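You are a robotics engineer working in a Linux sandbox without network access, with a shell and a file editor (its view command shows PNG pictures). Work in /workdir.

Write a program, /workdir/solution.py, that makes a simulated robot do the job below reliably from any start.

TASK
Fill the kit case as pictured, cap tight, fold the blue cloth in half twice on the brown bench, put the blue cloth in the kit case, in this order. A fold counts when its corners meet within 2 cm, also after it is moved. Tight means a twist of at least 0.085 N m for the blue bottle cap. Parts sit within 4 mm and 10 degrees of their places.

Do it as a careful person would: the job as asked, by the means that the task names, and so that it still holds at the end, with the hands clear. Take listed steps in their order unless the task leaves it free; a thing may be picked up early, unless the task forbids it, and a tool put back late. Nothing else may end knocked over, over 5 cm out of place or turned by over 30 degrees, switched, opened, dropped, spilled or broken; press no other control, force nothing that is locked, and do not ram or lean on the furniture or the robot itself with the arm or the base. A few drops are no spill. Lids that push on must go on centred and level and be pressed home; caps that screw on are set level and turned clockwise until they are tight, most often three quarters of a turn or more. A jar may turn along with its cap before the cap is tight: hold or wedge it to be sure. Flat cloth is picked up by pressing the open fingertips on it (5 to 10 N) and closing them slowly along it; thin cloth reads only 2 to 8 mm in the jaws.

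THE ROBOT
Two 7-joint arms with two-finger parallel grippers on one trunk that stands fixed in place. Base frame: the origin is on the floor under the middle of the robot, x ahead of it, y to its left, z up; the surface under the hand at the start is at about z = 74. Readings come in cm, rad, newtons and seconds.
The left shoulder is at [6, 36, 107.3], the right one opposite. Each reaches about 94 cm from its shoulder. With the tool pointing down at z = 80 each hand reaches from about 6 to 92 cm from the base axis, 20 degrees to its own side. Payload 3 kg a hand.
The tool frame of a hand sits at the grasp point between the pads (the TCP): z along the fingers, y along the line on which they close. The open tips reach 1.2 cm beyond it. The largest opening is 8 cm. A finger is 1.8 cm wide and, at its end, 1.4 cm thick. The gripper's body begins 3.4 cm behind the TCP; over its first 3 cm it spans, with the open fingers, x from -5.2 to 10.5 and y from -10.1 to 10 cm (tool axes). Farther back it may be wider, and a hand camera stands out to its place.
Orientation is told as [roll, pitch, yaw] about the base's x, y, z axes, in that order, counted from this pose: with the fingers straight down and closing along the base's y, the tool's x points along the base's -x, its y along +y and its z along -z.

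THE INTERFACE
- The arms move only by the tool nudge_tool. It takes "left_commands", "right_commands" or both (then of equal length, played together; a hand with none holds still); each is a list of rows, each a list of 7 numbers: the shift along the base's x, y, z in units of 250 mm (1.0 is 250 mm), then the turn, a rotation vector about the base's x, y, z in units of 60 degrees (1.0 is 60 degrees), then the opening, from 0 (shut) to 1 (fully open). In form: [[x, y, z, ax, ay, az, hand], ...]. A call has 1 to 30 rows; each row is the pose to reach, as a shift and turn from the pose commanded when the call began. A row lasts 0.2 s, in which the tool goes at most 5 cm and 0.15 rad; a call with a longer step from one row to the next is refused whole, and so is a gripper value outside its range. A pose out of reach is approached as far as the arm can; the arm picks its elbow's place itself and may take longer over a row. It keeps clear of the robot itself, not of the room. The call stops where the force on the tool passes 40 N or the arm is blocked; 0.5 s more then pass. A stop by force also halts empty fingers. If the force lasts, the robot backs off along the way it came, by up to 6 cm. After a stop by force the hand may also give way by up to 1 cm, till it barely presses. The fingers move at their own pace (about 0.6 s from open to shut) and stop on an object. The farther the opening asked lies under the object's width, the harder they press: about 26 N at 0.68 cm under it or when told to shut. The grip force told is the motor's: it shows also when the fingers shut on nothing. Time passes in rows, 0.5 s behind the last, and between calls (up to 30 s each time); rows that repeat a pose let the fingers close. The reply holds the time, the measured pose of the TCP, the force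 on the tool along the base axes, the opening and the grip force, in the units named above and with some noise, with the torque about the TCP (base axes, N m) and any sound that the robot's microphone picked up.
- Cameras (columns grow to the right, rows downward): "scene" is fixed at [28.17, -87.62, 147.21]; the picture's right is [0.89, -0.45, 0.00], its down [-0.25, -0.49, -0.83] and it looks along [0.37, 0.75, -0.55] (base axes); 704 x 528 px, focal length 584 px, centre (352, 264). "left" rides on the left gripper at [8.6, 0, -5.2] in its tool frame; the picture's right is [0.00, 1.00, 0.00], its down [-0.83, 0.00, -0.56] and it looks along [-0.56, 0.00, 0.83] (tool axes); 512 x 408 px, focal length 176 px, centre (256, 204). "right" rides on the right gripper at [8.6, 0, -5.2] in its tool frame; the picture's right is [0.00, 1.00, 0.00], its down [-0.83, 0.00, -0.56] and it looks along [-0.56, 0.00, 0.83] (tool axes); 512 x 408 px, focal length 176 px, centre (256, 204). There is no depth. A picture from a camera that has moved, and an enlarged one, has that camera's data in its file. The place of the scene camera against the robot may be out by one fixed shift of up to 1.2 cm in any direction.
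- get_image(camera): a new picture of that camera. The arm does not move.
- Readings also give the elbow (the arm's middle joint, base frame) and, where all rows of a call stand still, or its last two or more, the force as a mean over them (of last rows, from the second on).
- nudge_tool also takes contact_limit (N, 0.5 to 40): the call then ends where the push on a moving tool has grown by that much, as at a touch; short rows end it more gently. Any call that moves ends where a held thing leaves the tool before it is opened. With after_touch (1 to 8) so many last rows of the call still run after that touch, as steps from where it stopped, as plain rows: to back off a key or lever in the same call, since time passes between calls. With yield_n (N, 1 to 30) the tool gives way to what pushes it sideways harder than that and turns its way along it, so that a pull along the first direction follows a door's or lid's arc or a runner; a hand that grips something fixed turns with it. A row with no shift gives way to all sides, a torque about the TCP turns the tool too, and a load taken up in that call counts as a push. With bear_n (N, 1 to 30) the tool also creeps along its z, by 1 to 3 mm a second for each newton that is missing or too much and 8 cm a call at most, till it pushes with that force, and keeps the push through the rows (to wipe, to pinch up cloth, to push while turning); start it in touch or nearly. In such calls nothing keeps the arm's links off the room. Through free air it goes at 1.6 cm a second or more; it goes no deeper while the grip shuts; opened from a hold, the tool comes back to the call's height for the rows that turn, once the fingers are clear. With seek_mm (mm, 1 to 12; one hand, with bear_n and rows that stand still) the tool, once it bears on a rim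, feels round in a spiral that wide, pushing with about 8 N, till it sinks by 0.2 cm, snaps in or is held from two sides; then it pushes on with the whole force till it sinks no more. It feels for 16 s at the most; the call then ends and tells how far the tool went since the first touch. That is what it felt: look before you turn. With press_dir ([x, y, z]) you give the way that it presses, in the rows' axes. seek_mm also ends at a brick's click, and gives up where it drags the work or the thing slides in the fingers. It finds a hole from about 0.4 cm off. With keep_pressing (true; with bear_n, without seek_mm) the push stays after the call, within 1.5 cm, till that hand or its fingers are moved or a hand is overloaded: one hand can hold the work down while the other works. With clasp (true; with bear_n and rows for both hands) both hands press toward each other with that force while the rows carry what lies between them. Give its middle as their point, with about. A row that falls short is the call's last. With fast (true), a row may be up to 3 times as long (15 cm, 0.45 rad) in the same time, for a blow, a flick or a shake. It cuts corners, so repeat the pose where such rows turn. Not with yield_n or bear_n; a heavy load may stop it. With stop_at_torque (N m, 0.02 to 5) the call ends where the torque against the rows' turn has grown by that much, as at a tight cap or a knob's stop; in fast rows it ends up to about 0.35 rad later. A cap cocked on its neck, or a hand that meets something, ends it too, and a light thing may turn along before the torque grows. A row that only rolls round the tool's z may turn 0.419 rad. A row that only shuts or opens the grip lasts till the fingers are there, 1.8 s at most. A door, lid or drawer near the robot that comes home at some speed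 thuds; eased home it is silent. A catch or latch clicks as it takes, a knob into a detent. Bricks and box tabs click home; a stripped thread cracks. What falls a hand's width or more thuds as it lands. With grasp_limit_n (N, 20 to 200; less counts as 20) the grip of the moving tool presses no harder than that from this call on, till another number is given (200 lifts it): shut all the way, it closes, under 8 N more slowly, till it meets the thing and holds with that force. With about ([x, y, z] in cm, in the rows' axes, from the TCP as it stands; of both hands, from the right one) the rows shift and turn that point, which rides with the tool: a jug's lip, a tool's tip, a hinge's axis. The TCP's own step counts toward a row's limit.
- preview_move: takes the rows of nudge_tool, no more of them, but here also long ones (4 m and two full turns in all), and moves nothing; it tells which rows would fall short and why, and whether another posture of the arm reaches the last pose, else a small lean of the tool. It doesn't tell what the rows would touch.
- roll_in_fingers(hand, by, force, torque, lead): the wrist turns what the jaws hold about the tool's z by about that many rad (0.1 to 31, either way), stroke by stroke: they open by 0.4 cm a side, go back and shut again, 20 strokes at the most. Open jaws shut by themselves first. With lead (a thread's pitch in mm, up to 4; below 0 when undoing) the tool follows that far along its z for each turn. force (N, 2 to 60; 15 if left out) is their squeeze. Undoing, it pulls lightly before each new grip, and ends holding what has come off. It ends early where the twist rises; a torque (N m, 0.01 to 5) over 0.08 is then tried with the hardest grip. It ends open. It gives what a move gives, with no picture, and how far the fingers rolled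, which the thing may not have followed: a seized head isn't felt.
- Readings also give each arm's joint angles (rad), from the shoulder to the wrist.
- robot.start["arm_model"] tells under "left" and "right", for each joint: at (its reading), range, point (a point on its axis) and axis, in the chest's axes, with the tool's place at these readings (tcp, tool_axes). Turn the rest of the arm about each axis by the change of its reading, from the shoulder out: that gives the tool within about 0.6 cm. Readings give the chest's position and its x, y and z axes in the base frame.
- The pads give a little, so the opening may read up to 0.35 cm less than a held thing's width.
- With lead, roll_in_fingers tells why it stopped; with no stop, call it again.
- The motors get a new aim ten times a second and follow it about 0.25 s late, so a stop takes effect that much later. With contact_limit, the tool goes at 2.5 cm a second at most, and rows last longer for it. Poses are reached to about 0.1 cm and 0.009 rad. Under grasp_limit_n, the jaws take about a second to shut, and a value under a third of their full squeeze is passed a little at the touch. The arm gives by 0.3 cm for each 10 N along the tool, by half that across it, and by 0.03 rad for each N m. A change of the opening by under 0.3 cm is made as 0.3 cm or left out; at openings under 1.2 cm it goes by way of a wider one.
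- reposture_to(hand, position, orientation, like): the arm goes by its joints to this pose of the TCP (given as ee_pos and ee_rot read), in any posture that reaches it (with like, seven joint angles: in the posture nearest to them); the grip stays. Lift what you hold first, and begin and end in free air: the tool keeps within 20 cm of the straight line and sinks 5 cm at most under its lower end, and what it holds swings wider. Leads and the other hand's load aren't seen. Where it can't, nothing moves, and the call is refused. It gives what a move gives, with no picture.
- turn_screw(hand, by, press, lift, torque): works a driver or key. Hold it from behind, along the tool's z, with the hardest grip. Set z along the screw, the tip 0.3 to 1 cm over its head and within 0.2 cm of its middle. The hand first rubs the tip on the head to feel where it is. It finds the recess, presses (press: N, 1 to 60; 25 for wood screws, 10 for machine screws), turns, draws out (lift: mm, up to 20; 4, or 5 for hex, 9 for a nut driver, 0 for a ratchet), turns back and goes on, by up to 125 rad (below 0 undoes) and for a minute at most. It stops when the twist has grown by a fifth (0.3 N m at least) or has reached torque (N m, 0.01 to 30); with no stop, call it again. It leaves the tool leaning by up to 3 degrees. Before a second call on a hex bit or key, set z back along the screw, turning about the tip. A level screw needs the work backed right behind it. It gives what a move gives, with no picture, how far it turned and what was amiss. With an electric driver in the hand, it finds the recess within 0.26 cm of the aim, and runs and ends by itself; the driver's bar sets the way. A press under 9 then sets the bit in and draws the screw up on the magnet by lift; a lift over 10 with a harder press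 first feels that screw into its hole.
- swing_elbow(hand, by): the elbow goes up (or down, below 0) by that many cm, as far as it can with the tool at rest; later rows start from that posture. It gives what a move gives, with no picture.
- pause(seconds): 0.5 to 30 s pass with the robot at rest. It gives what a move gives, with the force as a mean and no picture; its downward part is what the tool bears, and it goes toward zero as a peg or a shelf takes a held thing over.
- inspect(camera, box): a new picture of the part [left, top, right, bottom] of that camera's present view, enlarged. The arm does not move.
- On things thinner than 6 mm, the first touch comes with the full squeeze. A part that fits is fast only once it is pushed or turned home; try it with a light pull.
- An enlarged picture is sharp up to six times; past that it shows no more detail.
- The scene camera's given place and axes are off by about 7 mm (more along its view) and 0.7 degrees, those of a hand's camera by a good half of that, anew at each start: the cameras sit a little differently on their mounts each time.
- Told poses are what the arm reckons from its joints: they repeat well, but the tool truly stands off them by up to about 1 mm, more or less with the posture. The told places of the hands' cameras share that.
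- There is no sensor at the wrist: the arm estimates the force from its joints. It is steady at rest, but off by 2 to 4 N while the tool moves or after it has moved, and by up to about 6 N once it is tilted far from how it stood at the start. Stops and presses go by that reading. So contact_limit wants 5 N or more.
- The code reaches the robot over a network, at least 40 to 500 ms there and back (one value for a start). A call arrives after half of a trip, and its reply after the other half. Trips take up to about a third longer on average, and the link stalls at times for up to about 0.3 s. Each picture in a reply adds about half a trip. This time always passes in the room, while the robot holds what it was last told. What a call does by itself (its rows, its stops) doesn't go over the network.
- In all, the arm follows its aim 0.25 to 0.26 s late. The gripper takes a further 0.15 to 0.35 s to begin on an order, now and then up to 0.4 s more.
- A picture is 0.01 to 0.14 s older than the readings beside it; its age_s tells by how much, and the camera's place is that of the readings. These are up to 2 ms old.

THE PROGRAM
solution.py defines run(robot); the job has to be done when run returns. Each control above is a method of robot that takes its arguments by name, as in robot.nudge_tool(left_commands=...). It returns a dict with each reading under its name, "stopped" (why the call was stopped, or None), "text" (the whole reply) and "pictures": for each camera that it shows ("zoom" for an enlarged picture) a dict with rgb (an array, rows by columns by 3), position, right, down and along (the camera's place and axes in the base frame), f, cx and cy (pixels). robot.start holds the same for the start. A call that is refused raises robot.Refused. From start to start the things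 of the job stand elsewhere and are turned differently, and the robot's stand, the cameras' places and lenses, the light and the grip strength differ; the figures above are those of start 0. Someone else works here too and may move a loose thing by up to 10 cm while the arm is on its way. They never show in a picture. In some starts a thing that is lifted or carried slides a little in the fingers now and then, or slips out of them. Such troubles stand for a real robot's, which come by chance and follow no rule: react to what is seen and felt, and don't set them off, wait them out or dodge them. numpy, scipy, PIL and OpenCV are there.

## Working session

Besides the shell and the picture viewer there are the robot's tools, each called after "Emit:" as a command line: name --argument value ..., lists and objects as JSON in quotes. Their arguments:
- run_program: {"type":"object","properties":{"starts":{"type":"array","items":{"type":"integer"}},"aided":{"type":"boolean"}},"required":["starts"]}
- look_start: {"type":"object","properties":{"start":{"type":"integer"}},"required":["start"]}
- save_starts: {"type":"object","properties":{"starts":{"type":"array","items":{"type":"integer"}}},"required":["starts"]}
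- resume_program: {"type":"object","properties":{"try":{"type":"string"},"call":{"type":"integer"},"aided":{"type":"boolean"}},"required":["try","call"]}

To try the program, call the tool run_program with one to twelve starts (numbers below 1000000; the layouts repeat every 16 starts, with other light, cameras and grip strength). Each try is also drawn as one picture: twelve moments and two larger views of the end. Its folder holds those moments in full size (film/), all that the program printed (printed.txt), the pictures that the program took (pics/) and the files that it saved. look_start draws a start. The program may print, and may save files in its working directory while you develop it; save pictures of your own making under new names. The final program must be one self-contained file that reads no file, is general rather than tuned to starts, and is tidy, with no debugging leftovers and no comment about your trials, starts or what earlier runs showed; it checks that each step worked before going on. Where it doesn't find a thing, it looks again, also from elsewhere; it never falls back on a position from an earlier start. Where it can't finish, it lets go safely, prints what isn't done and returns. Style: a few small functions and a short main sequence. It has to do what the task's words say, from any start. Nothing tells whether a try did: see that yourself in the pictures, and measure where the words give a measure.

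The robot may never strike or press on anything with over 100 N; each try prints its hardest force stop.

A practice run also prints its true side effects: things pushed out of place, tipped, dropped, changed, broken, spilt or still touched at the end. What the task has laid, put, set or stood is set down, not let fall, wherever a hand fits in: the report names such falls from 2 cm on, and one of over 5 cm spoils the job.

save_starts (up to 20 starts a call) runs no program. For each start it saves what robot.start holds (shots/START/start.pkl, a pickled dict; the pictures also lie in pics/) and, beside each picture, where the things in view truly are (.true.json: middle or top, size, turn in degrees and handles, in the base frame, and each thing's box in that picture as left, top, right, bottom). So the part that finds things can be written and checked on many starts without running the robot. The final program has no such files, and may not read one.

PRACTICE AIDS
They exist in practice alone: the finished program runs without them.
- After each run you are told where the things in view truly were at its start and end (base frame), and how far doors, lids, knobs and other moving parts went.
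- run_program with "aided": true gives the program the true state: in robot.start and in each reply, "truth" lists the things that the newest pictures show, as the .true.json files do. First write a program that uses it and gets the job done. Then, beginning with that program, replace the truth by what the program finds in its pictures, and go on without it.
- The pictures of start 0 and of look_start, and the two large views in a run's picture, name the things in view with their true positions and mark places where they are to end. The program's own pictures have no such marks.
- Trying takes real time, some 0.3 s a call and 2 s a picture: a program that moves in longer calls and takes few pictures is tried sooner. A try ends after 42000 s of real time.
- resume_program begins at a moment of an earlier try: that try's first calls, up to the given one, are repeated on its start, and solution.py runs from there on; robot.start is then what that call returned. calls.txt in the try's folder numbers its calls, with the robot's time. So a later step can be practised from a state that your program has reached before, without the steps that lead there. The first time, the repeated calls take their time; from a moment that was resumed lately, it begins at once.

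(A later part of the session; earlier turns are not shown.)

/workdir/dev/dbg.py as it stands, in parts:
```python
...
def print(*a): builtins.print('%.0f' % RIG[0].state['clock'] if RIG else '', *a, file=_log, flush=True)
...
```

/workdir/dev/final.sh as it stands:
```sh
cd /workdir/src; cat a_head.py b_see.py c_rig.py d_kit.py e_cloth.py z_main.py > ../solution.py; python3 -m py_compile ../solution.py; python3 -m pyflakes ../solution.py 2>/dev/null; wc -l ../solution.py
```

```bash
cd /workdir && for n in 213_start399 214_start399 218_start56 219_start399 220_start56; do echo "== $n"; ls runs/$n; tail -32 runs/$n/solution.py | cut -c1-190; [ -f runs/$n/log.txt ] && head -c 500 runs/$n/log.txt; done | head -190
```

```text
== 213_start399
calls.txt
film
film.png
log.txt
printed.txt
solution.py
    t = TRUTH['cloth']; c = OC()[[3, 0, 1, 2]]; d = c[1:]-c[0]
    print(tag, 'x', *['%4.1f' % v for v in d[:, 0]], ' y', *['%4.1f' % v for v in d[:, 1]], ' z', *['%3.1f' % v for v in d[:, 2]], 'top %.1f' % (t['top_z']-74), r and r.size.round(1), 'SP %.
wrap(None, 'pinch', lambda r, rig, h, *a: print('  shut #%d' % rig.robot.n, h, HELD['t'] + '=%s' % rig.width(h)))
wrap(None, 'unjam', lambda r, rig, h: print('  shut #%d UNJAM' % rig.robot.n, 'u%s' % rig.width(h)))
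wrap(None, 'shortfall', lambda r, b: print('short %.1f' % r))
def _sv(r, b, near, size, h):
    if h == 0.3: print('f1err', *((OC()[0]-OC()[3]).round(1), (OC()[1]-OC()[2]).round(1)) if TRUTH else (), r.size.round(1))
    if h > 0.4: S2('case ' if h > 0.8 else 'fold2', r)
wrap(None, 'survey_cloth', _sv)
wrap(None, 'keep_cloth', None, lambda rig, *h: (rig.state['stopped'] or min(map(rig.width, h)) < 0.15) and print('keep #%d' % rig.robot.n, [rig.width(k) for k in h]))
def _tl(r, rig, h, point, rot, o):
    R = rig.pose(h)[1]; HELD['t'] = 't%.1f/%.2f' % (abs(np.degrees(np.arcsin(R.apply(Y)[2]))), r - point[2] - TIP)
wrap(None, 'touch', _tl)

Patch.size = property(lambda s: np.array([np.ptp(s.rim @ way(s.yaw + a)) for a in (0, 90)]))


def run(robot):
    rig = Rig.__new__(Rig); rig.robot = Spy(robot); rig.state = robot.start; RIG.append(rig); rig.sounds = ""
    rig.aim = {hand: (*rig.pose(hand), rig.width(hand)) for hand in SIDE}
    def show(tag): s = rig.state; print(tag, np.array(s['right_ee_pos']), int(rig.yaw('right')), np.array(s['right_contact_force']), np.array(s['right_moment']), s['right_width'])
    for xy in ((49.36, -25.56), (49.65, -25.5)):
        rig.move({"right": [(None, facing(yaw), 4) for yaw in (35, 140)]}, turn=0.145)
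        rig.settle("right", at(xy, 81.6), facing(140))
        rig.go("right", opening=0); show('grip')
        rig.go("right", at(xy, 81.6 - 0.55), step=0.14); show('press')
        for yaw in range(110, -71, -30):
            rig.go("right", None, facing(yaw), turn=0.145); show('turn')
        for _ in range(2):
            st = rig.go("right", None, spin(Z, -6) * rig.aim["right"][1], rows=3, stop_at_torque=0.13); show('tight ' + st[:60])
        unload(rig, "right"); show('unload')
        rig.go("right", opening=4); show('open')
255 grip [ 49.37 -25.55  81.59] 140 [ 0.2  0.3 -0.8] [-0.14 -0.02  0.21] 2.41
257 press [ 49.45 -25.49  81.55] 140 [-2.5 -0.8 13.3] [-0.36  0.27  0.19] 2.41
258 turn [ 49.52 -25.55  81.55] 109 [ 1.3 -1.4 10.9] [-0.1   0.25  0.26] 2.41
260 turn [ 49.53 -25.48  81.57] 79 [-0.6 -1.5 11.3] [-0.08  0.06  0.06] 2.41
261 turn [ 49.49 -25.51  81.56] 50 [-1.1  1.  11.3] [-0.11  0.5   0.21] 2.41
263 turn [ 49.48 -25.46  81.56] 20 [-1.  -0.2 12.2] [-0.08  0.16  0.24] 2.41
265 turn [ 49.46 -25.44  81.55] -9== 214_start399
calls.txt
film
film.png
log.txt
pics
printed.txt
solution.py


def run(robot):
    rig = Rig.__new__(Rig); rig.robot = Spy(robot); rig.state = robot.start; RIG.append(rig); rig.sounds = ""
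    rig.aim = {hand: (*rig.pose(hand), 0 if hand == 'right' else 8) for hand in SIDE}
    def show(tag, truth=False):
        s = rig.state
        if truth: rig.robot.get_image(camera='scene')
        print(tag, np.array(s['right_ee_pos']), int(rig.yaw('right')), np.array(s['right_contact_force']), np.array(s['right_moment']), s['right_width'], *((tstate('cap'), tstate('bottle')) 
    def tests(force, n, torque=0.13):
        out = []
        for _ in range(n):
            bear(rig, force)
            st = rig.go("right", None, spin(Z, -6) * rig.aim["right"][1], rows=3, stop_at_torque=torque); out.append(st[15:16] or '-')
        show('tests %s %s %s' % (force, torque, ''.join(out)), True)
    show('start', True)
    start = at(rig.pose("right")[0], FLOOR + THINGS["bottle"].height + 0.4)
    tests(20, 8)
    for stroke in range(3):
        if stroke:
            rig.move({"right": [(None, facing(yaw), 4) for yaw in (35, 140)]}, turn=0.145)
            rig.settle("right", start - min(0.15 * stroke, 0.4) * Z, facing(140))
            rig.go("right", opening=0)
        bear(rig, 20); show('press')
        for yaw in (90, 35, -20, -70)[not stroke:]:
            rig.go("right", None, facing(yaw), turn=0.145); show('turn', True)
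        unload(rig, "right")
        rig.go("right", opening=4)
    rig.move({"right": [(None, facing(yaw), 4) for yaw in (35, 140)]}, turn=0.145)
    rig.settle("right", start - 0.3 * Z, facing(140))
    rig.go("right", opening=0)
    tests(20, 8); tests(10, 6); tests(-2, 6); tests(26, 6); tests(20, 6, 0.2)
185 start [ 49.4  -25.55  82.14] 89 [ 0.4  0.2 -0.1] [-0.26  0.26  0.19] 2.44 cap [49.4, -25.6, 81.5] tilt 0 yaw -153.0 bottle [49.4, -25.6, 78.0] tilt 0 yaw -4.0
208 tests 20 0.13 -3-3-3-2 [ 49.69 -25.4   82.01] 56 [-0.3  0.  -0.5] [-0.19  0.13  0.1 ] 2.41 cap [49.7, -25.4, 81.5] tilt 0 yaw 173.0 bottle [49.6, -25.4, 78.0] tilt 0 yaw -1.0
210 press [ 49.7  -25.39  82.02] 56 [-6.9 -2.1 20.5] [-0.18  0.21  0.08] 2.41
212 turn [ 49.73 -25.35  82.01] 35 [-6.1 -2.4 18.4] [-0.11  0.19  0.19] 2.41 cap== 218_start56
calls.txt
film
film.png
log.txt
pics
printed.txt
solution.py
wrap(None, 'unjam', lambda r, rig, h: print('  shut #%d UNJAM' % rig.robot.n, 'u%s' % rig.width(h)))
wrap(None, 'shortfall', lambda r, b: print('short %.1f' % r))
def _sv(r, b, near, size, h):
    if h == 0.3: print('f1err', *((OC()[0]-OC()[3]).round(1), (OC()[1]-OC()[2]).round(1)) if TRUTH else (), r.size.round(1))
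    if h > 0.4: S2('case ' if h > 0.8 else 'fold2', r)
wrap(None, 'survey_cloth', _sv)
wrap(None, 'keep_cloth', None, lambda rig, *h: (rig.state['stopped'] or min(map(rig.width, h)) < 0.15) and print('keep #%d' % rig.robot.n, [rig.width(k) for k in h]))
def _tl(r, rig, h, point, rot, o):
    R = rig.pose(h)[1]; HELD['t'] = 't%.1f/%.2f' % (abs(np.degrees(np.arcsin(R.apply(Y)[2]))), r - point[2] - TIP)
wrap(None, 'touch', _tl)

Patch.size = property(lambda s: np.array([np.ptp(s.rim @ way(s.yaw + a)) for a in (0, 90)]))


def run(robot):
    rig = Rig.__new__(Rig); rig.robot = Spy(robot); rig.state = robot.start; RIG.append(rig); rig.sounds = ""
    rig.aim = {hand: (*rig.pose(hand), 0 if hand == 'right' else 8) for hand in SIDE}
    start = rig.pose("right")[0] - 0.1 * X
    for grip, z in ((0, 81.65), (2.1, 81.65), (0, 81.95), (2.1, 81.95)):
        out = []
        for stroke in range(7):
            if rig.go("right", opening=4): out.append('OPEN')
            rig.move({"right": [(None, facing(yaw), 4) for yaw in (35, 140)]}, turn=0.145)
            rig.settle("right", at(start, z), facing(140))
            if rig.go("right", opening=grip): out.append('SHUT')
            bear(rig, 20)
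            pressed = rig.aim["right"][0]; z0 = rig.pose('right')[0][2]
            st = rig.move({"right": [(pressed - lead * Z, facing(yaw), grip) for lead, yaw in ((0.1, 35), (0.2, -70))]}, turn=0.145, contact_limit=9)
            out.append(st[15:17] + st[-60:-50] * 0 + ('F' if 'passed' in st else '') if st else '-(%d %.2f)' % (rig.state['right_contact_force'][2], z0 - rig.pose('right')[0][2]))
            unload(rig)
        rig.robot.get_image(camera='scene')
        print(grip, z, rig.state['right_finger_force'], out, (TRUTH['cap']['yaw'] - TRUTH['bottle']['yaw']) % 360)
406 0 81.65 42.9 ['-(17 0.04)', '-(15 0.05)', '-(15 0.02)', '-(14 0.03)', '-(13 0.02)', '-(13 0.04)', '-(15 0.05)'] 39.0
559 2.1 81.65 21.9 ['-(15 0.06)', '-(13 0.08)', '-(12 0.01)', '-(15 0.08)', '-(15 0.08)', '-(13 0.05)', '-(13 0.12)'] 40.0
709 0 81.95 43.1 ['-(12 0.01)', '-(15 0.03)', '-(15 0.02)', '-(15 0.03)', '-(15 -0.01)', '-(15 0.03)', '-(14 0.00)'] 42.0
857 2.1 81.95 20.3 ['-(12 0.09)', '-(12 0.07)', '-(12 0.03)', '-(14 0.02)', '-(15 0.07)', '-(14 0.06)', '-(14 0.08)'] 45.0
== 219_start399
calls.txt
film
film.png
log.txt
pics
printed.txt
solution.py
wrap(None, 'unjam', lambda r, rig, h: print('  shut #%d UNJAM' % rig.robot.n, 'u%s' % rig.width(h)))
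wrap(None, 'shortfall', lambda r, b: print('short %.1f' % r))
def _sv(r, b, near, size, h):
    if h == 0.3: print('f1err', *((OC()[0]-OC()[3]).round(1), (OC()[1]-OC()[2]).round(1)) if TRUTH else (), r.size.round(1))
    if h > 0.4: S2('case ' if h > 0.8 else 'fold2', r)
wrap(None, 'survey_cloth', _sv)
wrap(None, 'keep_cloth', None, lambda rig, *h: (rig.state['stopped'] or min(map(rig.width, h)) < 0.15) and print('keep #%d' % rig.robot.n, [rig.width(k) for k in h]))
def _tl(r, rig, h, point, rot, o):
    R = rig.pose(h)[1]; HELD['t'] = 't%.1f/%.2f' % (abs(np.degrees(np.arcsin(R.apply(Y)[2]))), r - point[2] - TIP)
wrap(None, 'touch', _tl)

Patch.size = property(lambda s: np.array([np.ptp(s.rim @ way(s.yaw + a)) for a in (0, 90)]))


def run(robot):
    rig = Rig.__new__(Rig); rig.robot = Spy(robot); rig.state = robot.start; RIG.append(rig); rig.sounds = ""
    rig.aim = {hand: (*rig.pose(hand), 0 if hand == 'right' else 8) for hand in SIDE}
    start = rig.pose("right")[0] - 0.1 * X
    for grip, z in ((0, 81.65), (2.1, 81.65), (0, 81.95), (2.1, 81.95)):
        out = []
        for stroke in range(7):
            if rig.go("right", opening=4): out.append('OPEN')
            rig.move({"right": [(None, facing(yaw), 4) for yaw in (35, 140)]}, turn=0.145)
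            rig.settle("right", at(start, z), facing(140))
            if rig.go("right", opening=grip): out.append('SHUT')
            bear(rig, 20)
            pressed = rig.aim["right"][0]; z0 = rig.pose('right')[0][2]
            st = rig.move({"right": [(pressed - lead * Z, facing(yaw), grip) for lead, yaw in ((0.1, 35), (0.2, -70))]}, turn=0.145, contact_limit=9)
            out.append(st[15:17] + st[-60:-50] * 0 + ('F' if 'passed' in st else '') if st else '-(%d %.2f)' % (rig.state['right_contact_force'][2], z0 - rig.pose('right')[0][2]))
            unload(rig)
        rig.robot.get_image(camera='scene')
        print(grip, z, rig.state['right_finger_force'], out, (TRUTH['cap']['yaw'] - TRUTH['bottle']['yaw']) % 360)
434 0 81.65 33.6 ['-(17 0.02)', '-(17 0.01)', '-(18 0.03)', '-(17 0.04)', '-(18 0.02)', '-(18 0.00)', '-(19 -0.01)'] 30.0
591 2.1 81.65 20.2 ['-(14 0.07)', '-(11 0.13)', '-(13 -0.01)', '-(16 0.00)', '-(16 0.00)', '-(16 0.00)', '-(13 0.25)'] 32.0
747 0 81.95 33.3 ['-(16 0.03)', '-(17 0.06)', '-(16 0.05)', '-(17 0.00)', '-(19 0.03)', '-(17 0.03)', '26'] 30.0
895 2.1 81.95 20.0 ['24', '-(11 0.23)', '-(10 0.28)', '-(10 0.24)', '-(14 0.20)', '-(14 0.23)', '26'] 31.0
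== 220_start56
calls.txt
film
film.png
log.txt
pics
printed.txt
solution.py
def _sv(r, b, near, size, h):
    if h == 0.3: print('f1err', *((OC()[0]-OC()[3]).round(1), (OC()[1]-OC()[2]).round(1)) if TRUTH else (), r.size.round(1))
    if h > 0.4: S2('case ' if h > 0.8 else 'fold2', r)
wrap(None, 'survey_cloth', _sv)
wrap(None, 'keep_cloth', None, lambda rig, *h: (rig.state['stopped'] or min(map(rig.width, h)) < 0.15) and print('keep #%d' % rig.robot.n, [rig.width(k) for k in h]))
def _tl(r, rig, h, point, rot, o):
```

```bash
cd /workdir && sh dev/final.sh && cmp solution.py dev/fallback_226.py && echo SAME && grep -c "open(" solution.py
```

```text
1266 ../solution.py
SAME
0
```

Emit:
run_program --starts '[440,441,443,444,445,446,447,448,449,451,452,453]'

```text
start 440: the program ran to its end; ended at 734 s after 355 calls; force stops 1, the hardest at 40 N; side effects: none; picture: runs/236_start440/film.png
truly, at the start (base frame, cm): silver dip bottle middle [47.5, 26.4, 77.6], turned -97.0 degrees; red polish pot middle [53.3, 19.0, 76.1], turned 121.0 degrees; round brush middle [74.3, 18.1, 79.2], turned 71.0 degrees; blue bottle cap middle [42.1, 16.7, 74.8], turned 82.0 degrees; white pot lid middle [69.8, 35.3, 74.5], turned 95.0 degrees; blue cloth middle [56.9, -2.9, 74.0], its own corners [[41.0, 12.6, 74.1], [41.5, -17.7, 74.1], [71.9, -17.7, 74.1], [71.4, 12.5, 74.1]], 100% lying open; brown bench top [69.0, -2.0, 74.0], turned -90.0 degrees; kit case top [51.0, -32.0, 74.4], turned -90.0 degrees; kit case middle [54.0, -32.0, 75.5], turned -90.0 degrees; brush block middle [74.3, 18.1, 75.2], turned -109.0 degrees; care kit leaflet middle [87.7, -13.6, 87.3], turned -102.0 degrees
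truly, at the end (base frame, cm): silver dip bottle middle [64.7, -25.4, 78.0], turned 179.0 degrees; red polish pot middle [64.5, -32.5, 76.5], turned 140.0 degrees; round brush middle [64.6, -39.1, 79.1], turned 75.0 degrees; blue bottle cap middle [64.7, -25.4, 81.1], turned -147.0 degrees; white pot lid middle [64.5, -32.5, 78.5], turned 87.0 degrees; blue cloth middle [50.9, -31.6, 75.0], its own corners [[43.5, -24.5, 74.6], [44.7, -24.2, 75.2], [44.3, -24.2, 75.4], [44.2, -24.2, 74.5]], 24% lying open; brown bench top [69.0, -2.0, 74.0], turned -90.0 degrees; kit case top [51.2, -32.0, 74.4], turned -90.0 degrees; kit case middle [54.2, -32.0, 75.5], turned -90.0 degrees; care kit leaflet middle [87.7, -13.6, 87.3], turned -102.0 degrees
The job is done.

start 441: the program ran to its end; ended at 750 s after 393 calls; force stops 0; side effects: none; picture: runs/236_start441/film.png
truly, at the start (base frame, cm): silver dip bottle middle [47.3, 23.5, 77.6], turned 160.0 degrees; red polish pot middle [38.3, 24.5, 76.1], turned -163.0 degrees; round brush middle [71.7, 18.7, 79.2], turned 104.0 degrees; blue bottle cap middle [56.7, 24.3, 74.8], turned -17.0 degrees; white pot lid middle [64.1, 21.4, 74.5], turned -71.0 degrees; blue cloth middle [57.1, -3.5, 74.0], its own corners [[39.9, 10.6, 74.1], [43.0, -19.5, 74.1], [73.3, -17.0, 74.1], [70.2, 13.1, 74.1]], 100% lying open; brown bench top [69.0, -2.0, 74.0], turned -90.0 degrees; kit case top [51.0, -32.0, 74.4], turned -90.0 degrees; kit case middle [54.0, -32.0, 75.5], turned -90.0 degrees; brush block middle [71.7, 18.7, 75.2], turned -76.0 degrees
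truly, at the end (base frame, cm): silver dip bottle middle [64.7, -25.4, 78.0], turned 137.0 degrees; red polish pot middle [64.6, -32.5, 76.5], turned -162.0 degrees; round brush middle [64.5, -38.9, 79.1], turned 110.0 degrees; blue bottle cap middle [64.7, -25.4, 81.0], turned 122.0 degrees; white pot lid middle [64.6, -32.5, 78.5], turned -70.0 degrees; blue cloth middle [50.7, -32.0, 75.0], its own corners [[43.3, -25.1, 74.6], [43.8, -25.1, 74.8], [43.3, -25.1, 74.9], [43.5, -24.8, 74.5]], 25% lying open; brown bench top [69.0, -2.0, 74.0], turned -90.0 degrees; kit case top [51.1, -31.9, 74.4], turned -90.0 degrees; kit case middle [54.1, -31.9, 75.5], turned -90.0 degrees
Trying again: the bottle is not in the fingers.
Trying again: the cap is not in the fingers.
The job is done.

start 443: the program ran to its end; ended at 603 s after 322 calls; force stops 0; side effects: none; picture: runs/236_start443/film.png
truly, at the start (base frame, cm): silver dip bottle middle [42.0, 29.3, 77.6], turned -95.0 degrees; red polish pot middle [34.4, 24.6, 76.1], turned -80.0 degrees; round brush middle [64.6, 17.7, 79.2], turned 72.0 degrees; blue bottle cap middle [47.8, 33.0, 74.8], turned 84.0 degrees; white pot lid middle [54.4, 28.5, 74.5], turned -67.0 degrees; blue cloth middle [46.6, -3.7, 74.0], its own corners [[29.9, 10.9, 74.1], [32.0, -19.3, 74.1], [62.3, -17.8, 74.1], [60.2, 12.4, 74.1]], 100% lying open; brown bench top [59.0, -2.0, 74.0], turned -90.0 degrees; kit case top [41.0, -32.0, 74.4], turned -90.0 degrees; care kit leaflet middle [78.2, -11.0, 87.3], turned -97.0 degrees; kit case middle [44.0, -32.0, 75.5], turned -90.0 degrees; brush block middle [64.6, 17.7, 75.2], turned -108.0 degrees
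truly, at the end (base frame, cm): silver dip bottle middle [54.7, -25.6, 78.0], turned -135.0 degrees; red polish pot middle [54.6, -32.7, 76.5], turned -75.0 degrees; round brush middle [54.6, -39.2, 79.1], turned 75.0 degrees; blue bottle cap middle [54.7, -25.6, 81.1], turned -51.0 degrees; white pot lid middle [54.6, -32.7, 78.5], turned -82.0 degrees; blue cloth middle [40.6, -31.9, 75.0], its own corners [[33.3, -24.9, 74.6], [33.8, -24.9, 75.1], [34.0, -24.7, 75.1], [34.1, -24.6, 74.5]], 25% lying open; brown bench top [59.0, -2.0, 74.0], turned -90.0 degrees; kit case top [41.1, -32.1, 74.4], turned -90.0 degrees; kit case middle [44.1, -32.1, 75.5], turned -90.0 degrees; care kit leaflet middle [78.2, -11.0, 87.3], turned -97.0 degrees
The job is done.

start 444: the program ran to its end; ended at 705 s after 381 calls; force stops 0; side effects: none; picture: runs/236_start444/film.png
truly, at the start (base frame, cm): silver dip bottle middle [64.6, 27.8, 77.6], turned -18.0 degrees; red polish pot middle [48.7, 21.5, 76.1], turned 161.0 degrees; round brush middle [70.7, 20.5, 79.2], turned 67.0 degrees; blue bottle cap middle [58.5, 32.6, 74.8], turned -101.0 degrees; white pot lid middle [44.9, 28.4, 74.5], turned -148.0 degrees; blue cloth middle [49.7, -7.0, 74.0], its own corners [[31.3, 5.4, 74.1], [37.2, -24.3, 74.1], [67.1, -18.9, 74.1], [61.2, 10.8, 74.1]], 100% lying open; brown bench top [64.0, -7.0, 74.0], turned -90.0 degrees; kit case top [46.0, -37.0, 74.4], turned -90.0 degrees; brush block middle [70.7, 20.5, 75.2], turned -113.0 degrees; kit case middle [49.0, -37.0, 75.5], turned -90.0 degrees; care kit leaflet middle [84.4, -12.4, 87.3], turned -87.0 degrees
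truly, at the end (base frame, cm): silver dip bottle middle [59.8, -30.4, 78.0], turned -41.0 degrees; red polish pot middle [59.6, -37.5, 76.5], turned 178.0 degrees; round brush middle [59.6, -43.9, 79.1], turned 65.0 degrees; blue bottle cap middle [59.8, -30.4, 81.0], turned 53.0 degrees; white pot lid middle [59.6, -37.5, 78.5], turned -137.0 degrees; blue cloth middle [45.9, -36.2, 74.9], its own corners [[39.5, -28.6, 74.6], [39.6, -28.8, 74.8], [38.7, -29.0, 74.8], [39.3, -28.4, 74.5]], 26% lying open; brown bench top [64.0, -7.0, 74.0], turned -90.0 degrees; kit case top [46.2, -37.0, 74.4], turned -90.0 degrees; kit case middle [49.2, -37.0, 75.5], turned -90.0 degrees; care kit leaflet middle [84.4, -12.4, 87.3], turned -87.0 degrees
The job is done.

start 445: the program ran to its end; ended at 703 s after 372 calls; force stops 0; side effects: none; picture: runs/236_start445/film.png
truly, at the start (base frame, cm): silver dip bottle middle [49.0, 33.3, 77.6], turned 43.0 degrees; red polish pot middle [53.9, 23.8, 76.1], turned -135.0 degrees; round brush middle [63.9, 19.2, 79.2], turned 95.0 degrees; blue bottle cap middle [47.2, 21.2, 74.8], turned 39.0 degrees; white pot lid middle [64.6, 34.8, 74.5], turned 169.0 degrees; blue cloth middle [57.0, -3.2, 74.0], its own corners [[39.2, 10.1, 74.1], [43.6, -19.8, 74.1], [73.7, -16.0, 74.1], [69.4, 13.9, 74.1]], 100% lying open; brown bench top [69.0, -2.0, 74.0], turned -90.0 degrees; kit case top [51.0, -32.0, 74.4], turned -90.0 degrees; kit case middle [54.0, -32.0, 75.5], turned -90.0 degrees; brush block middle [63.9, 19.2, 75.2], turned -85.0 degrees; care kit leaflet middle [88.5, 1.6, 87.3], turned -79.0 degrees
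truly, at the end (base frame, cm): silver dip bottle middle [64.6, -25.5, 78.0], turned 7.0 degrees; red polish pot middle [64.5, -32.6, 76.5], turned -91.0 degrees; round brush middle [64.4, -39.1, 79.1], turned 104.0 degrees; blue bottle cap middle [64.6, -25.5, 81.1], turned -129.0 degrees; white pot lid middle [64.5, -32.6, 78.5], turned 160.0 degrees; blue cloth middle [50.7, -32.5, 75.0], its own corners [[42.9, -26.0, 74.5], [43.6, -26.2, 75.0], [43.7, -25.4, 75.2], [43.1, -26.0, 74.5]], 24% lying open; brown bench top [69.0, -2.0, 74.0], turned -90.0 degrees; kit case top [51.0, -32.1, 74.4], turned -90.0 degrees; kit case middle [54.0, -32.1, 75.5], turned -90.0 degrees
Trying again: the bottle is not in the fingers.
Trying again: the pot is not in the fingers.
The job is done.

start 446: the program ran to its end; ended at 763 s after 362 calls; force stops 0; side effects: none; picture: runs/236_start446/film.png
truly, at the start (base frame, cm): silver dip bottle middle [62.8, 29.0, 77.6], turned -15.0 degrees; red polish pot middle [58.5, 36.8, 76.1], turned 176.0 degrees; round brush middle [51.1, 27.1, 79.2], turned 98.0 degrees; blue bottle cap middle [31.4, 29.9, 74.8], turned -59.0 degrees; white pot lid middle [40.1, 24.7, 74.5], turned -43.0 degrees; blue cloth middle [43.3, 0.8, 74.0], its own corners [[28.4, 17.2, 74.1], [27.0, -13.0, 74.1], [57.3, -15.0, 74.1], [58.7, 15.2, 74.1]], 100% lying open; brown bench top [54.0, -2.0, 74.0], turned -90.0 degrees; kit case top [36.0, -32.0, 74.4], turned -90.0 degrees; brush block middle [51.1, 27.1, 75.2], turned -82.0 degrees; care kit leaflet middle [70.1, -4.0, 87.3], turned -90.0 degrees; kit case middle [39.0, -32.0, 75.5], turned -90.0 degrees
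truly, at the end (base frame, cm): silver dip bottle middle [49.6, -25.4, 78.0], turned -32.0 degrees; red polish pot middle [49.6, -32.6, 76.5], turned 150.0 degrees; round brush middle [49.6, -38.9, 79.1], turned 81.0 degrees; blue bottle cap middle [49.6, -25.4, 81.0], turned 80.0 degrees; white pot lid middle [49.6, -32.6, 78.5], turned -19.0 degrees; blue cloth middle [36.0, -31.7, 75.0], its own corners [[28.8, -24.5, 74.6], [29.4, -24.7, 75.0], [29.0, -24.6, 75.2], [29.0, -24.4, 74.5]], 24% lying open; brown bench top [54.0, -2.0, 74.0], turned -90.0 degrees; kit case top [36.1, -32.0, 74.4], turned -90.0 degrees; kit case middle [39.1, -32.0, 75.5], turned -90.0 degrees; brush block middle [51.1, 27.1, 75.2], turned -82.0 degrees; care kit leaflet middle [70.1, -4.0, 87.3], turned -90.0 degrees
The job is done.

start 447: the program ran to its end; ended at 640 s after 340 calls; force stops 0; side effects: none; picture: runs/236_start447/film.png
truly, at the start (base frame, cm): silver dip bottle middle [58.3, 35.1, 77.6], turned 6.0 degrees; red polish pot middle [40.9, 33.1, 76.1], turned 111.0 degrees; round brush middle [58.0, 19.9, 79.2], turned 88.0 degrees; blue bottle cap middle [33.4, 16.9, 74.8], turned -130.0 degrees; white pot lid middle [25.6, 20.6, 74.5], turned 136.0 degrees; blue cloth middle [41.8, -2.0, 74.0], its own corners [[24.9, 12.4, 74.1], [27.4, -17.8, 74.1], [57.7, -15.9, 74.1], [55.2, 14.3, 74.1]], 100% lying open; brown bench top [54.0, -2.0, 74.0], turned -90.0 degrees; kit case top [36.0, -32.0, 74.4], turned -90.0 degrees; care kit leaflet middle [73.2, -14.8, 87.3], turned -95.0 degrees; brush block middle [58.0, 19.9, 75.2], turned -92.0 degrees; kit case middle [39.0, -32.0, 75.5], turned -90.0 degrees
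truly, at the end (base frame, cm): silver dip bottle middle [49.7, -25.5, 78.0], turned -49.0 degrees; red polish pot middle [49.6, -32.7, 76.5], turned 100.0 degrees; round brush middle [49.5, -39.1, 79.1], turned 76.0 degrees; blue bottle cap middle [49.7, -25.5, 81.0], turned -4.0 degrees; white pot lid middle [49.6, -32.7, 78.5], turned 139.0 degrees; blue cloth middle [35.9, -32.4, 75.0], its own corners [[29.0, -24.9, 74.7], [29.5, -24.9, 75.1], [29.4, -24.9, 75.2], [29.8, -24.7, 74.5]], 25% lying open; brown bench top [54.0, -2.0, 74.0], turned -90.0 degrees; kit case top [36.1, -32.0, 74.4], turned -90.0 degrees; kit case middle [39.1, -32.0, 75.5], turned -90.0 degrees; care kit leaflet middle [73.2, -14.8, 87.3], turned -95.0 degrees
The job is done.

start 448: the program ran to its end; ended at 802 s after 421 calls; force stops 1, the hardest at 41 N; side effects: none; picture: runs/236_start448/film.png
truly, at the start (base frame, cm): silver dip bottle middle [71.6, 45.4, 77.6], turned 162.0 degrees; red polish pot middle [42.6, 40.7, 76.1], turned 57.0 degrees; round brush middle [70.7, 36.9, 79.2], turned 89.0 degrees; blue bottle cap middle [42.3, 31.1, 74.8], turned 29.0 degrees; white pot lid middle [52.5, 33.1, 74.5], turned 79.0 degrees; blue cloth middle [51.8, 6.5, 74.0], its own corners [[35.5, 21.6, 74.1], [36.8, -8.7, 74.1], [67.1, -8.0, 74.1], [65.9, 22.3, 74.1]], 100% lying open; brown bench top [64.0, 8.0, 74.0], turned -90.0 degrees; kit case top [46.0, -22.0, 74.4], turned -90.0 degrees; kit case middle [49.0, -22.0, 75.5], turned -90.0 degrees; brush block middle [70.7, 36.9, 75.2], turned -91.0 degrees; care kit leaflet middle [84.4, -3.9, 87.3], turned -85.0 degrees
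truly, at the end (base frame, cm): silver dip bottle middle [59.5, -15.6, 78.0], turned -166.0 degrees; red polish pot middle [59.6, -22.7, 76.5], turned 42.0 degrees; round brush middle [59.6, -29.2, 79.1], turned 76.0 degrees; blue bottle cap middle [59.5, -15.6, 81.1], turned 121.0 degrees; white pot lid middle [59.6, -22.7, 78.5], turned 77.0 degrees; blue cloth middle [45.6, -21.9, 75.0], its own corners [[38.7, -14.9, 74.6], [38.5, -15.2, 74.9], [38.1, -15.2, 75.0], [38.5, -14.9, 74.5]], 25% lying open; brown bench top [64.0, 8.0, 74.0], turned -90.0 degrees; kit case top [46.1, -22.1, 74.4], turned -90.0 degrees; kit case middle [49.1, -22.1, 75.5], turned -90.0 degrees; care kit leaflet middle [84.4, -3.9, 87.3], turned -85.0 degrees; brush block middle [70.7, 36.9, 75.2], turned -91.0 degrees
The job is done.

start 449: the program ran to its end; ended at 686 s after 360 calls; force stops 0; side effects: none; picture: runs/236_start449/film.png
truly, at the start (base frame, cm): silver dip bottle middle [55.4, 30.1, 77.6], turned 78.0 degrees; red polish pot middle [65.5, 22.0, 76.1], turned 85.0 degrees; round brush middle [71.9, 18.4, 79.2], turned 70.0 degrees; blue bottle cap middle [52.2, 22.5, 74.8], turned 43.0 degrees; white pot lid middle [76.3, 31.2, 74.5], turned -166.0 degrees; blue cloth middle [60.6, -1.2, 74.0], its own corners [[44.3, 13.9, 74.1], [45.5, -16.3, 74.1], [75.9, -15.7, 74.1], [74.7, 14.5, 74.1]], 100% lying open; brown bench top [79.0, -2.0, 74.0], turned -90.0 degrees; kit case top [61.0, -32.0, 74.4], turned -90.0 degrees; kit case middle [64.0, -32.0, 75.5], turned -90.0 degrees; brush block middle [71.9, 18.4, 75.2], turned -110.0 degrees
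truly, at the end (base frame, cm): silver dip bottle middle [74.6, -25.8, 78.0], turned 41.0 degrees; red polish pot middle [74.8, -32.6, 76.5], turned 115.0 degrees; round brush middle [74.6, -39.1, 79.1], turned 87.0 degrees; blue bottle cap middle [74.6, -25.8, 81.0], turned -136.0 degrees; white pot lid middle [74.8, -32.6, 78.5], turned -159.0 degrees; blue cloth middle [61.0, -31.6, 74.9], its own corners [[53.6, -24.5, 74.6], [54.3, -24.4, 74.9], [54.1, -24.5, 75.0], [54.1, -24.3, 74.5]], 25% lying open; brown bench top [79.0, -2.0, 74.0], turned -90.0 degrees; kit case top [61.2, -32.1, 74.4], turned -90.0 degrees; kit case middle [64.2, -32.1, 75.5], turned -90.0 degrees
The job is done.

start 451: the program ran to its end; ended at 737 s after 408 calls; force stops 0; side effects: none; picture: runs/236_start451/film.png
truly, at the start (base frame, cm): silver dip bottle middle [39.7, 26.0, 77.6], turned 147.0 degrees; red polish pot middle [69.7, 16.2, 76.2], turned 85.0 degrees; round brush middle [51.9, 34.2, 79.2], turned 119.0 degrees; blue bottle cap middle [64.9, 40.7, 74.8], turned 70.0 degrees; white pot lid middle [40.7, 39.1, 74.5], turned 68.0 degrees; blue cloth middle [57.2, 5.3, 74.0], its own corners [[40.7, 20.2, 74.1], [42.4, -10.1, 74.1], [72.7, -9.0, 74.1], [71.1, 21.2, 74.1]], 100% lying open; brown bench top [64.0, 3.0, 74.0], turned -90.0 degrees; kit case top [46.0, -27.0, 74.4], turned -90.0 degrees; brush block middle [51.9, 34.2, 75.2], turned -61.0 degrees; kit case middle [49.0, -27.0, 75.5], turned -90.0 degrees; care kit leaflet middle [83.7, -9.0, 87.3], turned -94.0 degrees
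truly, at the end (base frame, cm): silver dip bottle middle [59.8, -20.5, 78.0], turned -129.0 degrees; red polish pot middle [59.5, -27.6, 76.5], turned 112.0 degrees; round brush middle [59.5, -34.2, 79.1], turned 120.0 degrees; blue bottle cap middle [59.8, -20.5, 81.0], turned -41.0 degrees; white pot lid middle [59.5, -27.6, 78.5], turned 58.0 degrees; blue cloth middle [46.1, -27.5, 75.0], its own corners [[38.8, -20.4, 74.6], [39.4, -20.3, 75.0], [39.2, -20.3, 75.1], [39.2, -20.3, 74.5]], 24% lying open; brown bench top [64.0, 3.0, 74.0], turned -90.0 degrees; kit case top [46.2, -27.0, 74.4], turned -90.0 degrees; kit case middle [49.2, -27.1, 75.5], turned -90.0 degrees; brush block middle [51.9, 34.3, 75.2], turned -61.0 degrees; care kit leaflet middle [83.7, -9.0, 87.3], turned -94.0 degrees
The job is done.

start 452: the program ran to its end; ended at 739 s after 336 calls; force stops 0; side effects: none; picture: runs/236_start452/film.png
truly, at the start (base frame, cm): silver dip bottle middle [42.5, 38.1, 77.6], turned -62.0 degrees; red polish pot middle [51.6, 26.2, 76.1], turned -141.0 degrees; round brush middle [58.8, 34.0, 79.2], turned 97.0 degrees; blue bottle cap middle [57.8, 27.0, 74.8], turned -94.0 degrees; white pot lid middle [41.2, 30.8, 74.5], turned 141.0 degrees; blue cloth middle [49.1, 2.2, 74.0], its own corners [[33.4, 17.9, 74.1], [33.5, -12.3, 74.1], [63.8, -12.9, 74.1], [63.8, 17.4, 74.1]], 100% lying open; brown bench top [64.0, 3.0, 74.0], turned -90.0 degrees; kit case top [46.0, -27.0, 74.4], turned -90.0 degrees; brush block middle [58.8, 34.0, 75.2], turned -83.0 degrees; kit case middle [49.0, -27.0, 75.5], turned -90.0 degrees; care kit leaflet middle [85.4, 14.3, 87.3], turned -95.0 degrees
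truly, at the end (base frame, cm): silver dip bottle middle [59.7, -20.4, 78.0], turned -119.0 degrees; red polish pot middle [59.5, -27.5, 76.5], turned -152.0 degrees; round brush middle [59.5, -33.9, 79.1], turned 85.0 degrees; blue bottle cap middle [59.7, -20.4, 81.0], turned 101.0 degrees; white pot lid middle [59.5, -27.5, 78.5], turned 148.0 degrees; blue cloth middle [45.8, -26.7, 75.0], its own corners [[38.3, -19.7, 74.6], [39.2, -19.7, 75.0], [39.4, -19.2, 75.3], [38.9, -19.4, 74.5]], 25% lying open; brown bench top [64.0, 3.0, 74.0], turned -90.0 degrees; kit case top [46.1, -26.9, 74.4], turned -90.0 degrees; kit case middle [49.1, -27.0, 75.5], turned -90.0 degrees; brush block middle [58.8, 34.0, 75.2], turned -83.0 degrees
The job is done.

start 453: the program ran to its end; ended at 872 s after 377 calls; force stops 2, the hardest at 40 N; side effects: none; picture: runs/236_start453/film.png
truly, at the start (base frame, cm): silver dip bottle middle [51.9, 21.6, 77.6], turned 180.0 degrees; red polish pot middle [71.7, 29.1, 76.1], turned -112.0 degrees; round brush middle [54.9, 28.2, 79.2], turned 83.0 degrees; blue bottle cap middle [68.2, 20.0, 74.8], turned -161.0 degrees; white pot lid middle [49.5, 36.3, 74.5], turned -71.0 degrees; blue cloth middle [60.0, -1.9, 74.0], its own corners [[43.7, 13.2, 74.1], [45.0, -17.1, 74.1], [75.3, -16.3, 74.1], [74.1, 13.9, 74.1]], 100% lying open; brown bench top [69.0, -2.0, 74.0], turned -90.0 degrees; kit case top [51.0, -32.0, 74.4], turned -90.0 degrees; kit case middle [54.0, -32.0, 75.5], turned -90.0 degrees; brush block middle [54.9, 28.2, 75.2], turned -97.0 degrees; care kit leaflet middle [88.3, 3.5, 87.3], turned -96.0 degrees
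truly, at the end (base frame, cm): silver dip bottle middle [64.8, -25.4, 78.0], turned 103.0 degrees; red polish pot middle [64.7, -32.6, 76.5], turned -114.0 degrees; round brush middle [64.6, -39.0, 79.1], turned 86.0 degrees; blue bottle cap middle [64.8, -25.4, 81.1], turned -90.0 degrees; white pot lid middle [64.7, -32.6, 78.5], turned -49.0 degrees; blue cloth middle [50.7, -31.6, 75.0], its own corners [[43.6, -24.5, 74.6], [44.0, -24.5, 75.1], [43.6, -24.4, 75.2], [43.8, -24.3, 74.5]], 24% lying open; brown bench top [69.0, -2.0, 74.0], turned -90.0 degrees; kit case top [51.2, -32.0, 74.4], turned -90.0 degrees; kit case middle [54.2, -32.0, 75.5], turned -90.0 degrees; brush block middle [54.9, 28.2, 75.2], turned -97.0 degrees
The job is done.
```

```bash
cd /workdir && python3 - <<'E'
import numpy as np
from scipy.spatial.distance import pdist
D={440:([[43.5,-24.5,74.6],[44.7,-24.2,75.2],[44.3,-24.2,75.4],[44.2,-24.2,74.5]],(54.2,-32.0),(64.7,-25.4),(64.5,-32.5),(64.6,-39.1),179,-147),
441:([[43.3,-25.1,74.6],[43.8,-25.1,74.8],[43.3,-25.1,74.9],[43.5,-24.8,74.5]],(54.1,-31.9),(64.7,-25.4),(64.6,-32.5),(64.5,-38.9),137,122),
443:([[33.3,-24.9,74.6],[33.8,-24.9,75.1],[34.0,-24.7,75.1],[34.1,-24.6,74.5]],(44.1,-32.1),(54.7,-25.6),(54.6,-32.7),(54.6,-39.2),-135,-51),
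444:([[39.5,-28.6,74.6],[39.6,-28.8,74.8],[38.7,-29.0,74.8],[39.3,-28.4,74.5]],(49.2,-37.0),(59.8,-30.4),(59.6,-37.5),(59.6,-43.9),-41,53),
445:([[42.9,-26.0,74.5],[43.6,-26.2,75.0],[43.7,-25.4,75.2],[43.1,-26.0,74.5]],(54.0,-32.1),(64.6,-25.5),(64.5,-32.6),(64.4,-39.1),7,-129),
446:([[28.8,-24.5,74.6],[29.4,-24.7,75.0],[29.0,-24.6,75.2],[29.0,-24.4,74.5]],(39.1,-32.0),(49.6,-25.4),(49.6,-32.6),(49.6,-38.9),-32,80),
447:([[29.0,-24.9,74.7],[29.5,-24.9,75.1],[29.4,-24.9,75.2],[29.8,-24.7,74.5]],(39.1,-32.0),(49.7,-25.5),(49.6,-32.7),(49.5,-39.1),-49,-4),
448:([[38.7,-14.9,74.6],[38.5,-15.2,74.9],[38.1,-15.2,75.0],[38.5,-14.9,74.5]],(49.1,-22.1),(59.5,-15.6),(59.6,-22.7),(59.6,-29.2),-166,121),
449:([[53.6,-24.5,74.6],[54.3,-24.4,74.9],[54.1,-24.5,75.0],[54.1,-24.3,74.5]],(64.2,-32.1),(74.6,-25.8),(74.8,-32.6),(74.6,-39.1),41,-136),
451:([[38.8,-20.4,74.6],[39.4,-20.3,75.0],[39.2,-20.3,75.1],[39.2,-20.3,74.5]],(49.2,-27.1),(59.8,-20.5),(59.5,-27.6),(59.5,-34.2),-129,-41),
452:([[38.3,-19.7,74.6],[39.2,-19.7,75.0],[39.4,-19.2,75.3],[38.9,-19.4,74.5]],(49.1,-27.0),(59.7,-20.4),(59.5,-27.5),(59.5,-33.9),-119,101),
453:([[43.6,-24.5,74.6],[44.0,-24.5,75.1],[43.6,-24.4,75.2],[43.8,-24.3,74.5]],(54.2,-32.0),(64.8,-25.4),(64.7,-32.6),(64.6,-39.0),103,-90)}
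for s,(c,k,b,p,r,yb,yc) in D.items():
    e=[np.hypot(*(np.subtract(q,k)-o)) for q,o in ((b,(10.5,6.5)),(p,(10.5,-0.5)),(r,(10.5,-7)))]
    print(s,'corners %.1f'%pdist(c).max(),'parts',np.round(e,2),'cap vs bottle',(yc-yb)%360)
E
cmp solution.py runs/236_start440/solution.py && echo "file = tested"
```

```text
440 corners 1.4 parts [0.1  0.2  0.14] cap vs bottle 34
441 corners 0.5 parts [0.1 0.1 0.1] cap vs bottle 345
443 corners 0.9 parts [0.1 0.1 0.1] cap vs bottle 84
444 corners 0.9 parts [0.14 0.1  0.14] cap vs bottle 94
445 corners 1.2 parts [0.14 0.   0.1 ] cap vs bottle 224
446 corners 0.7 parts [0.1 0.1 0.1] cap vs bottle 112
447 corners 0.8 parts [0.1  0.2  0.14] cap vs bottle 45
448 corners 0.8 parts [0.1 0.1 0.1] cap vs bottle 287
449 corners 0.8 parts [0.22 0.1  0.1 ] cap vs bottle 183
451 corners 0.7 parts [0.14 0.2  0.22] cap vs bottle 88
452 corners 1.4 parts [0.14 0.1  0.14] cap vs bottle 220
453 corners 0.7 parts [0.14 0.1  0.1 ] cap vs bottle 167
file = tested
```

View /workdir/runs/236_start453/film.png

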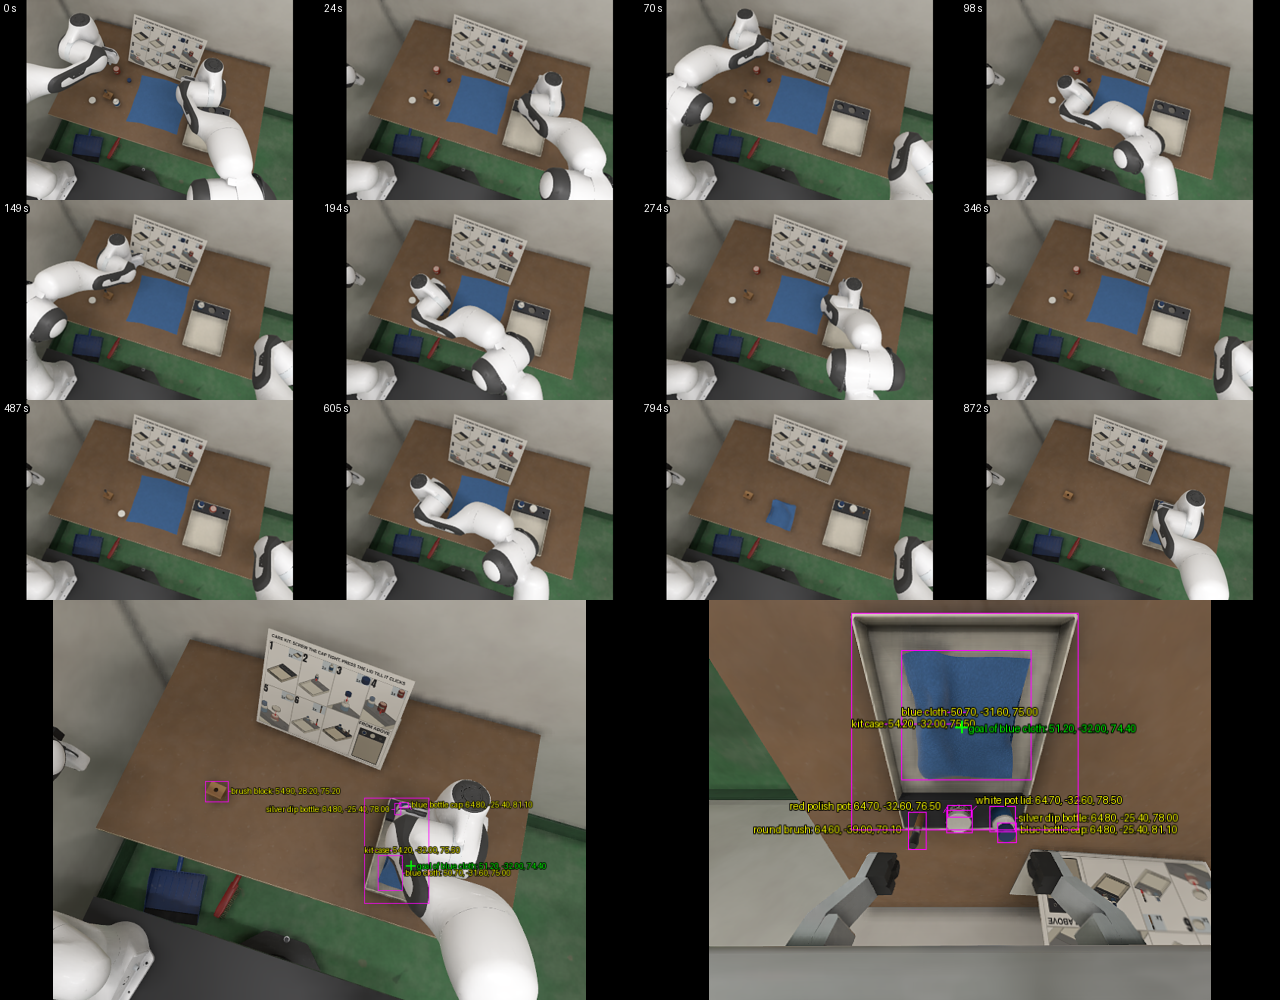

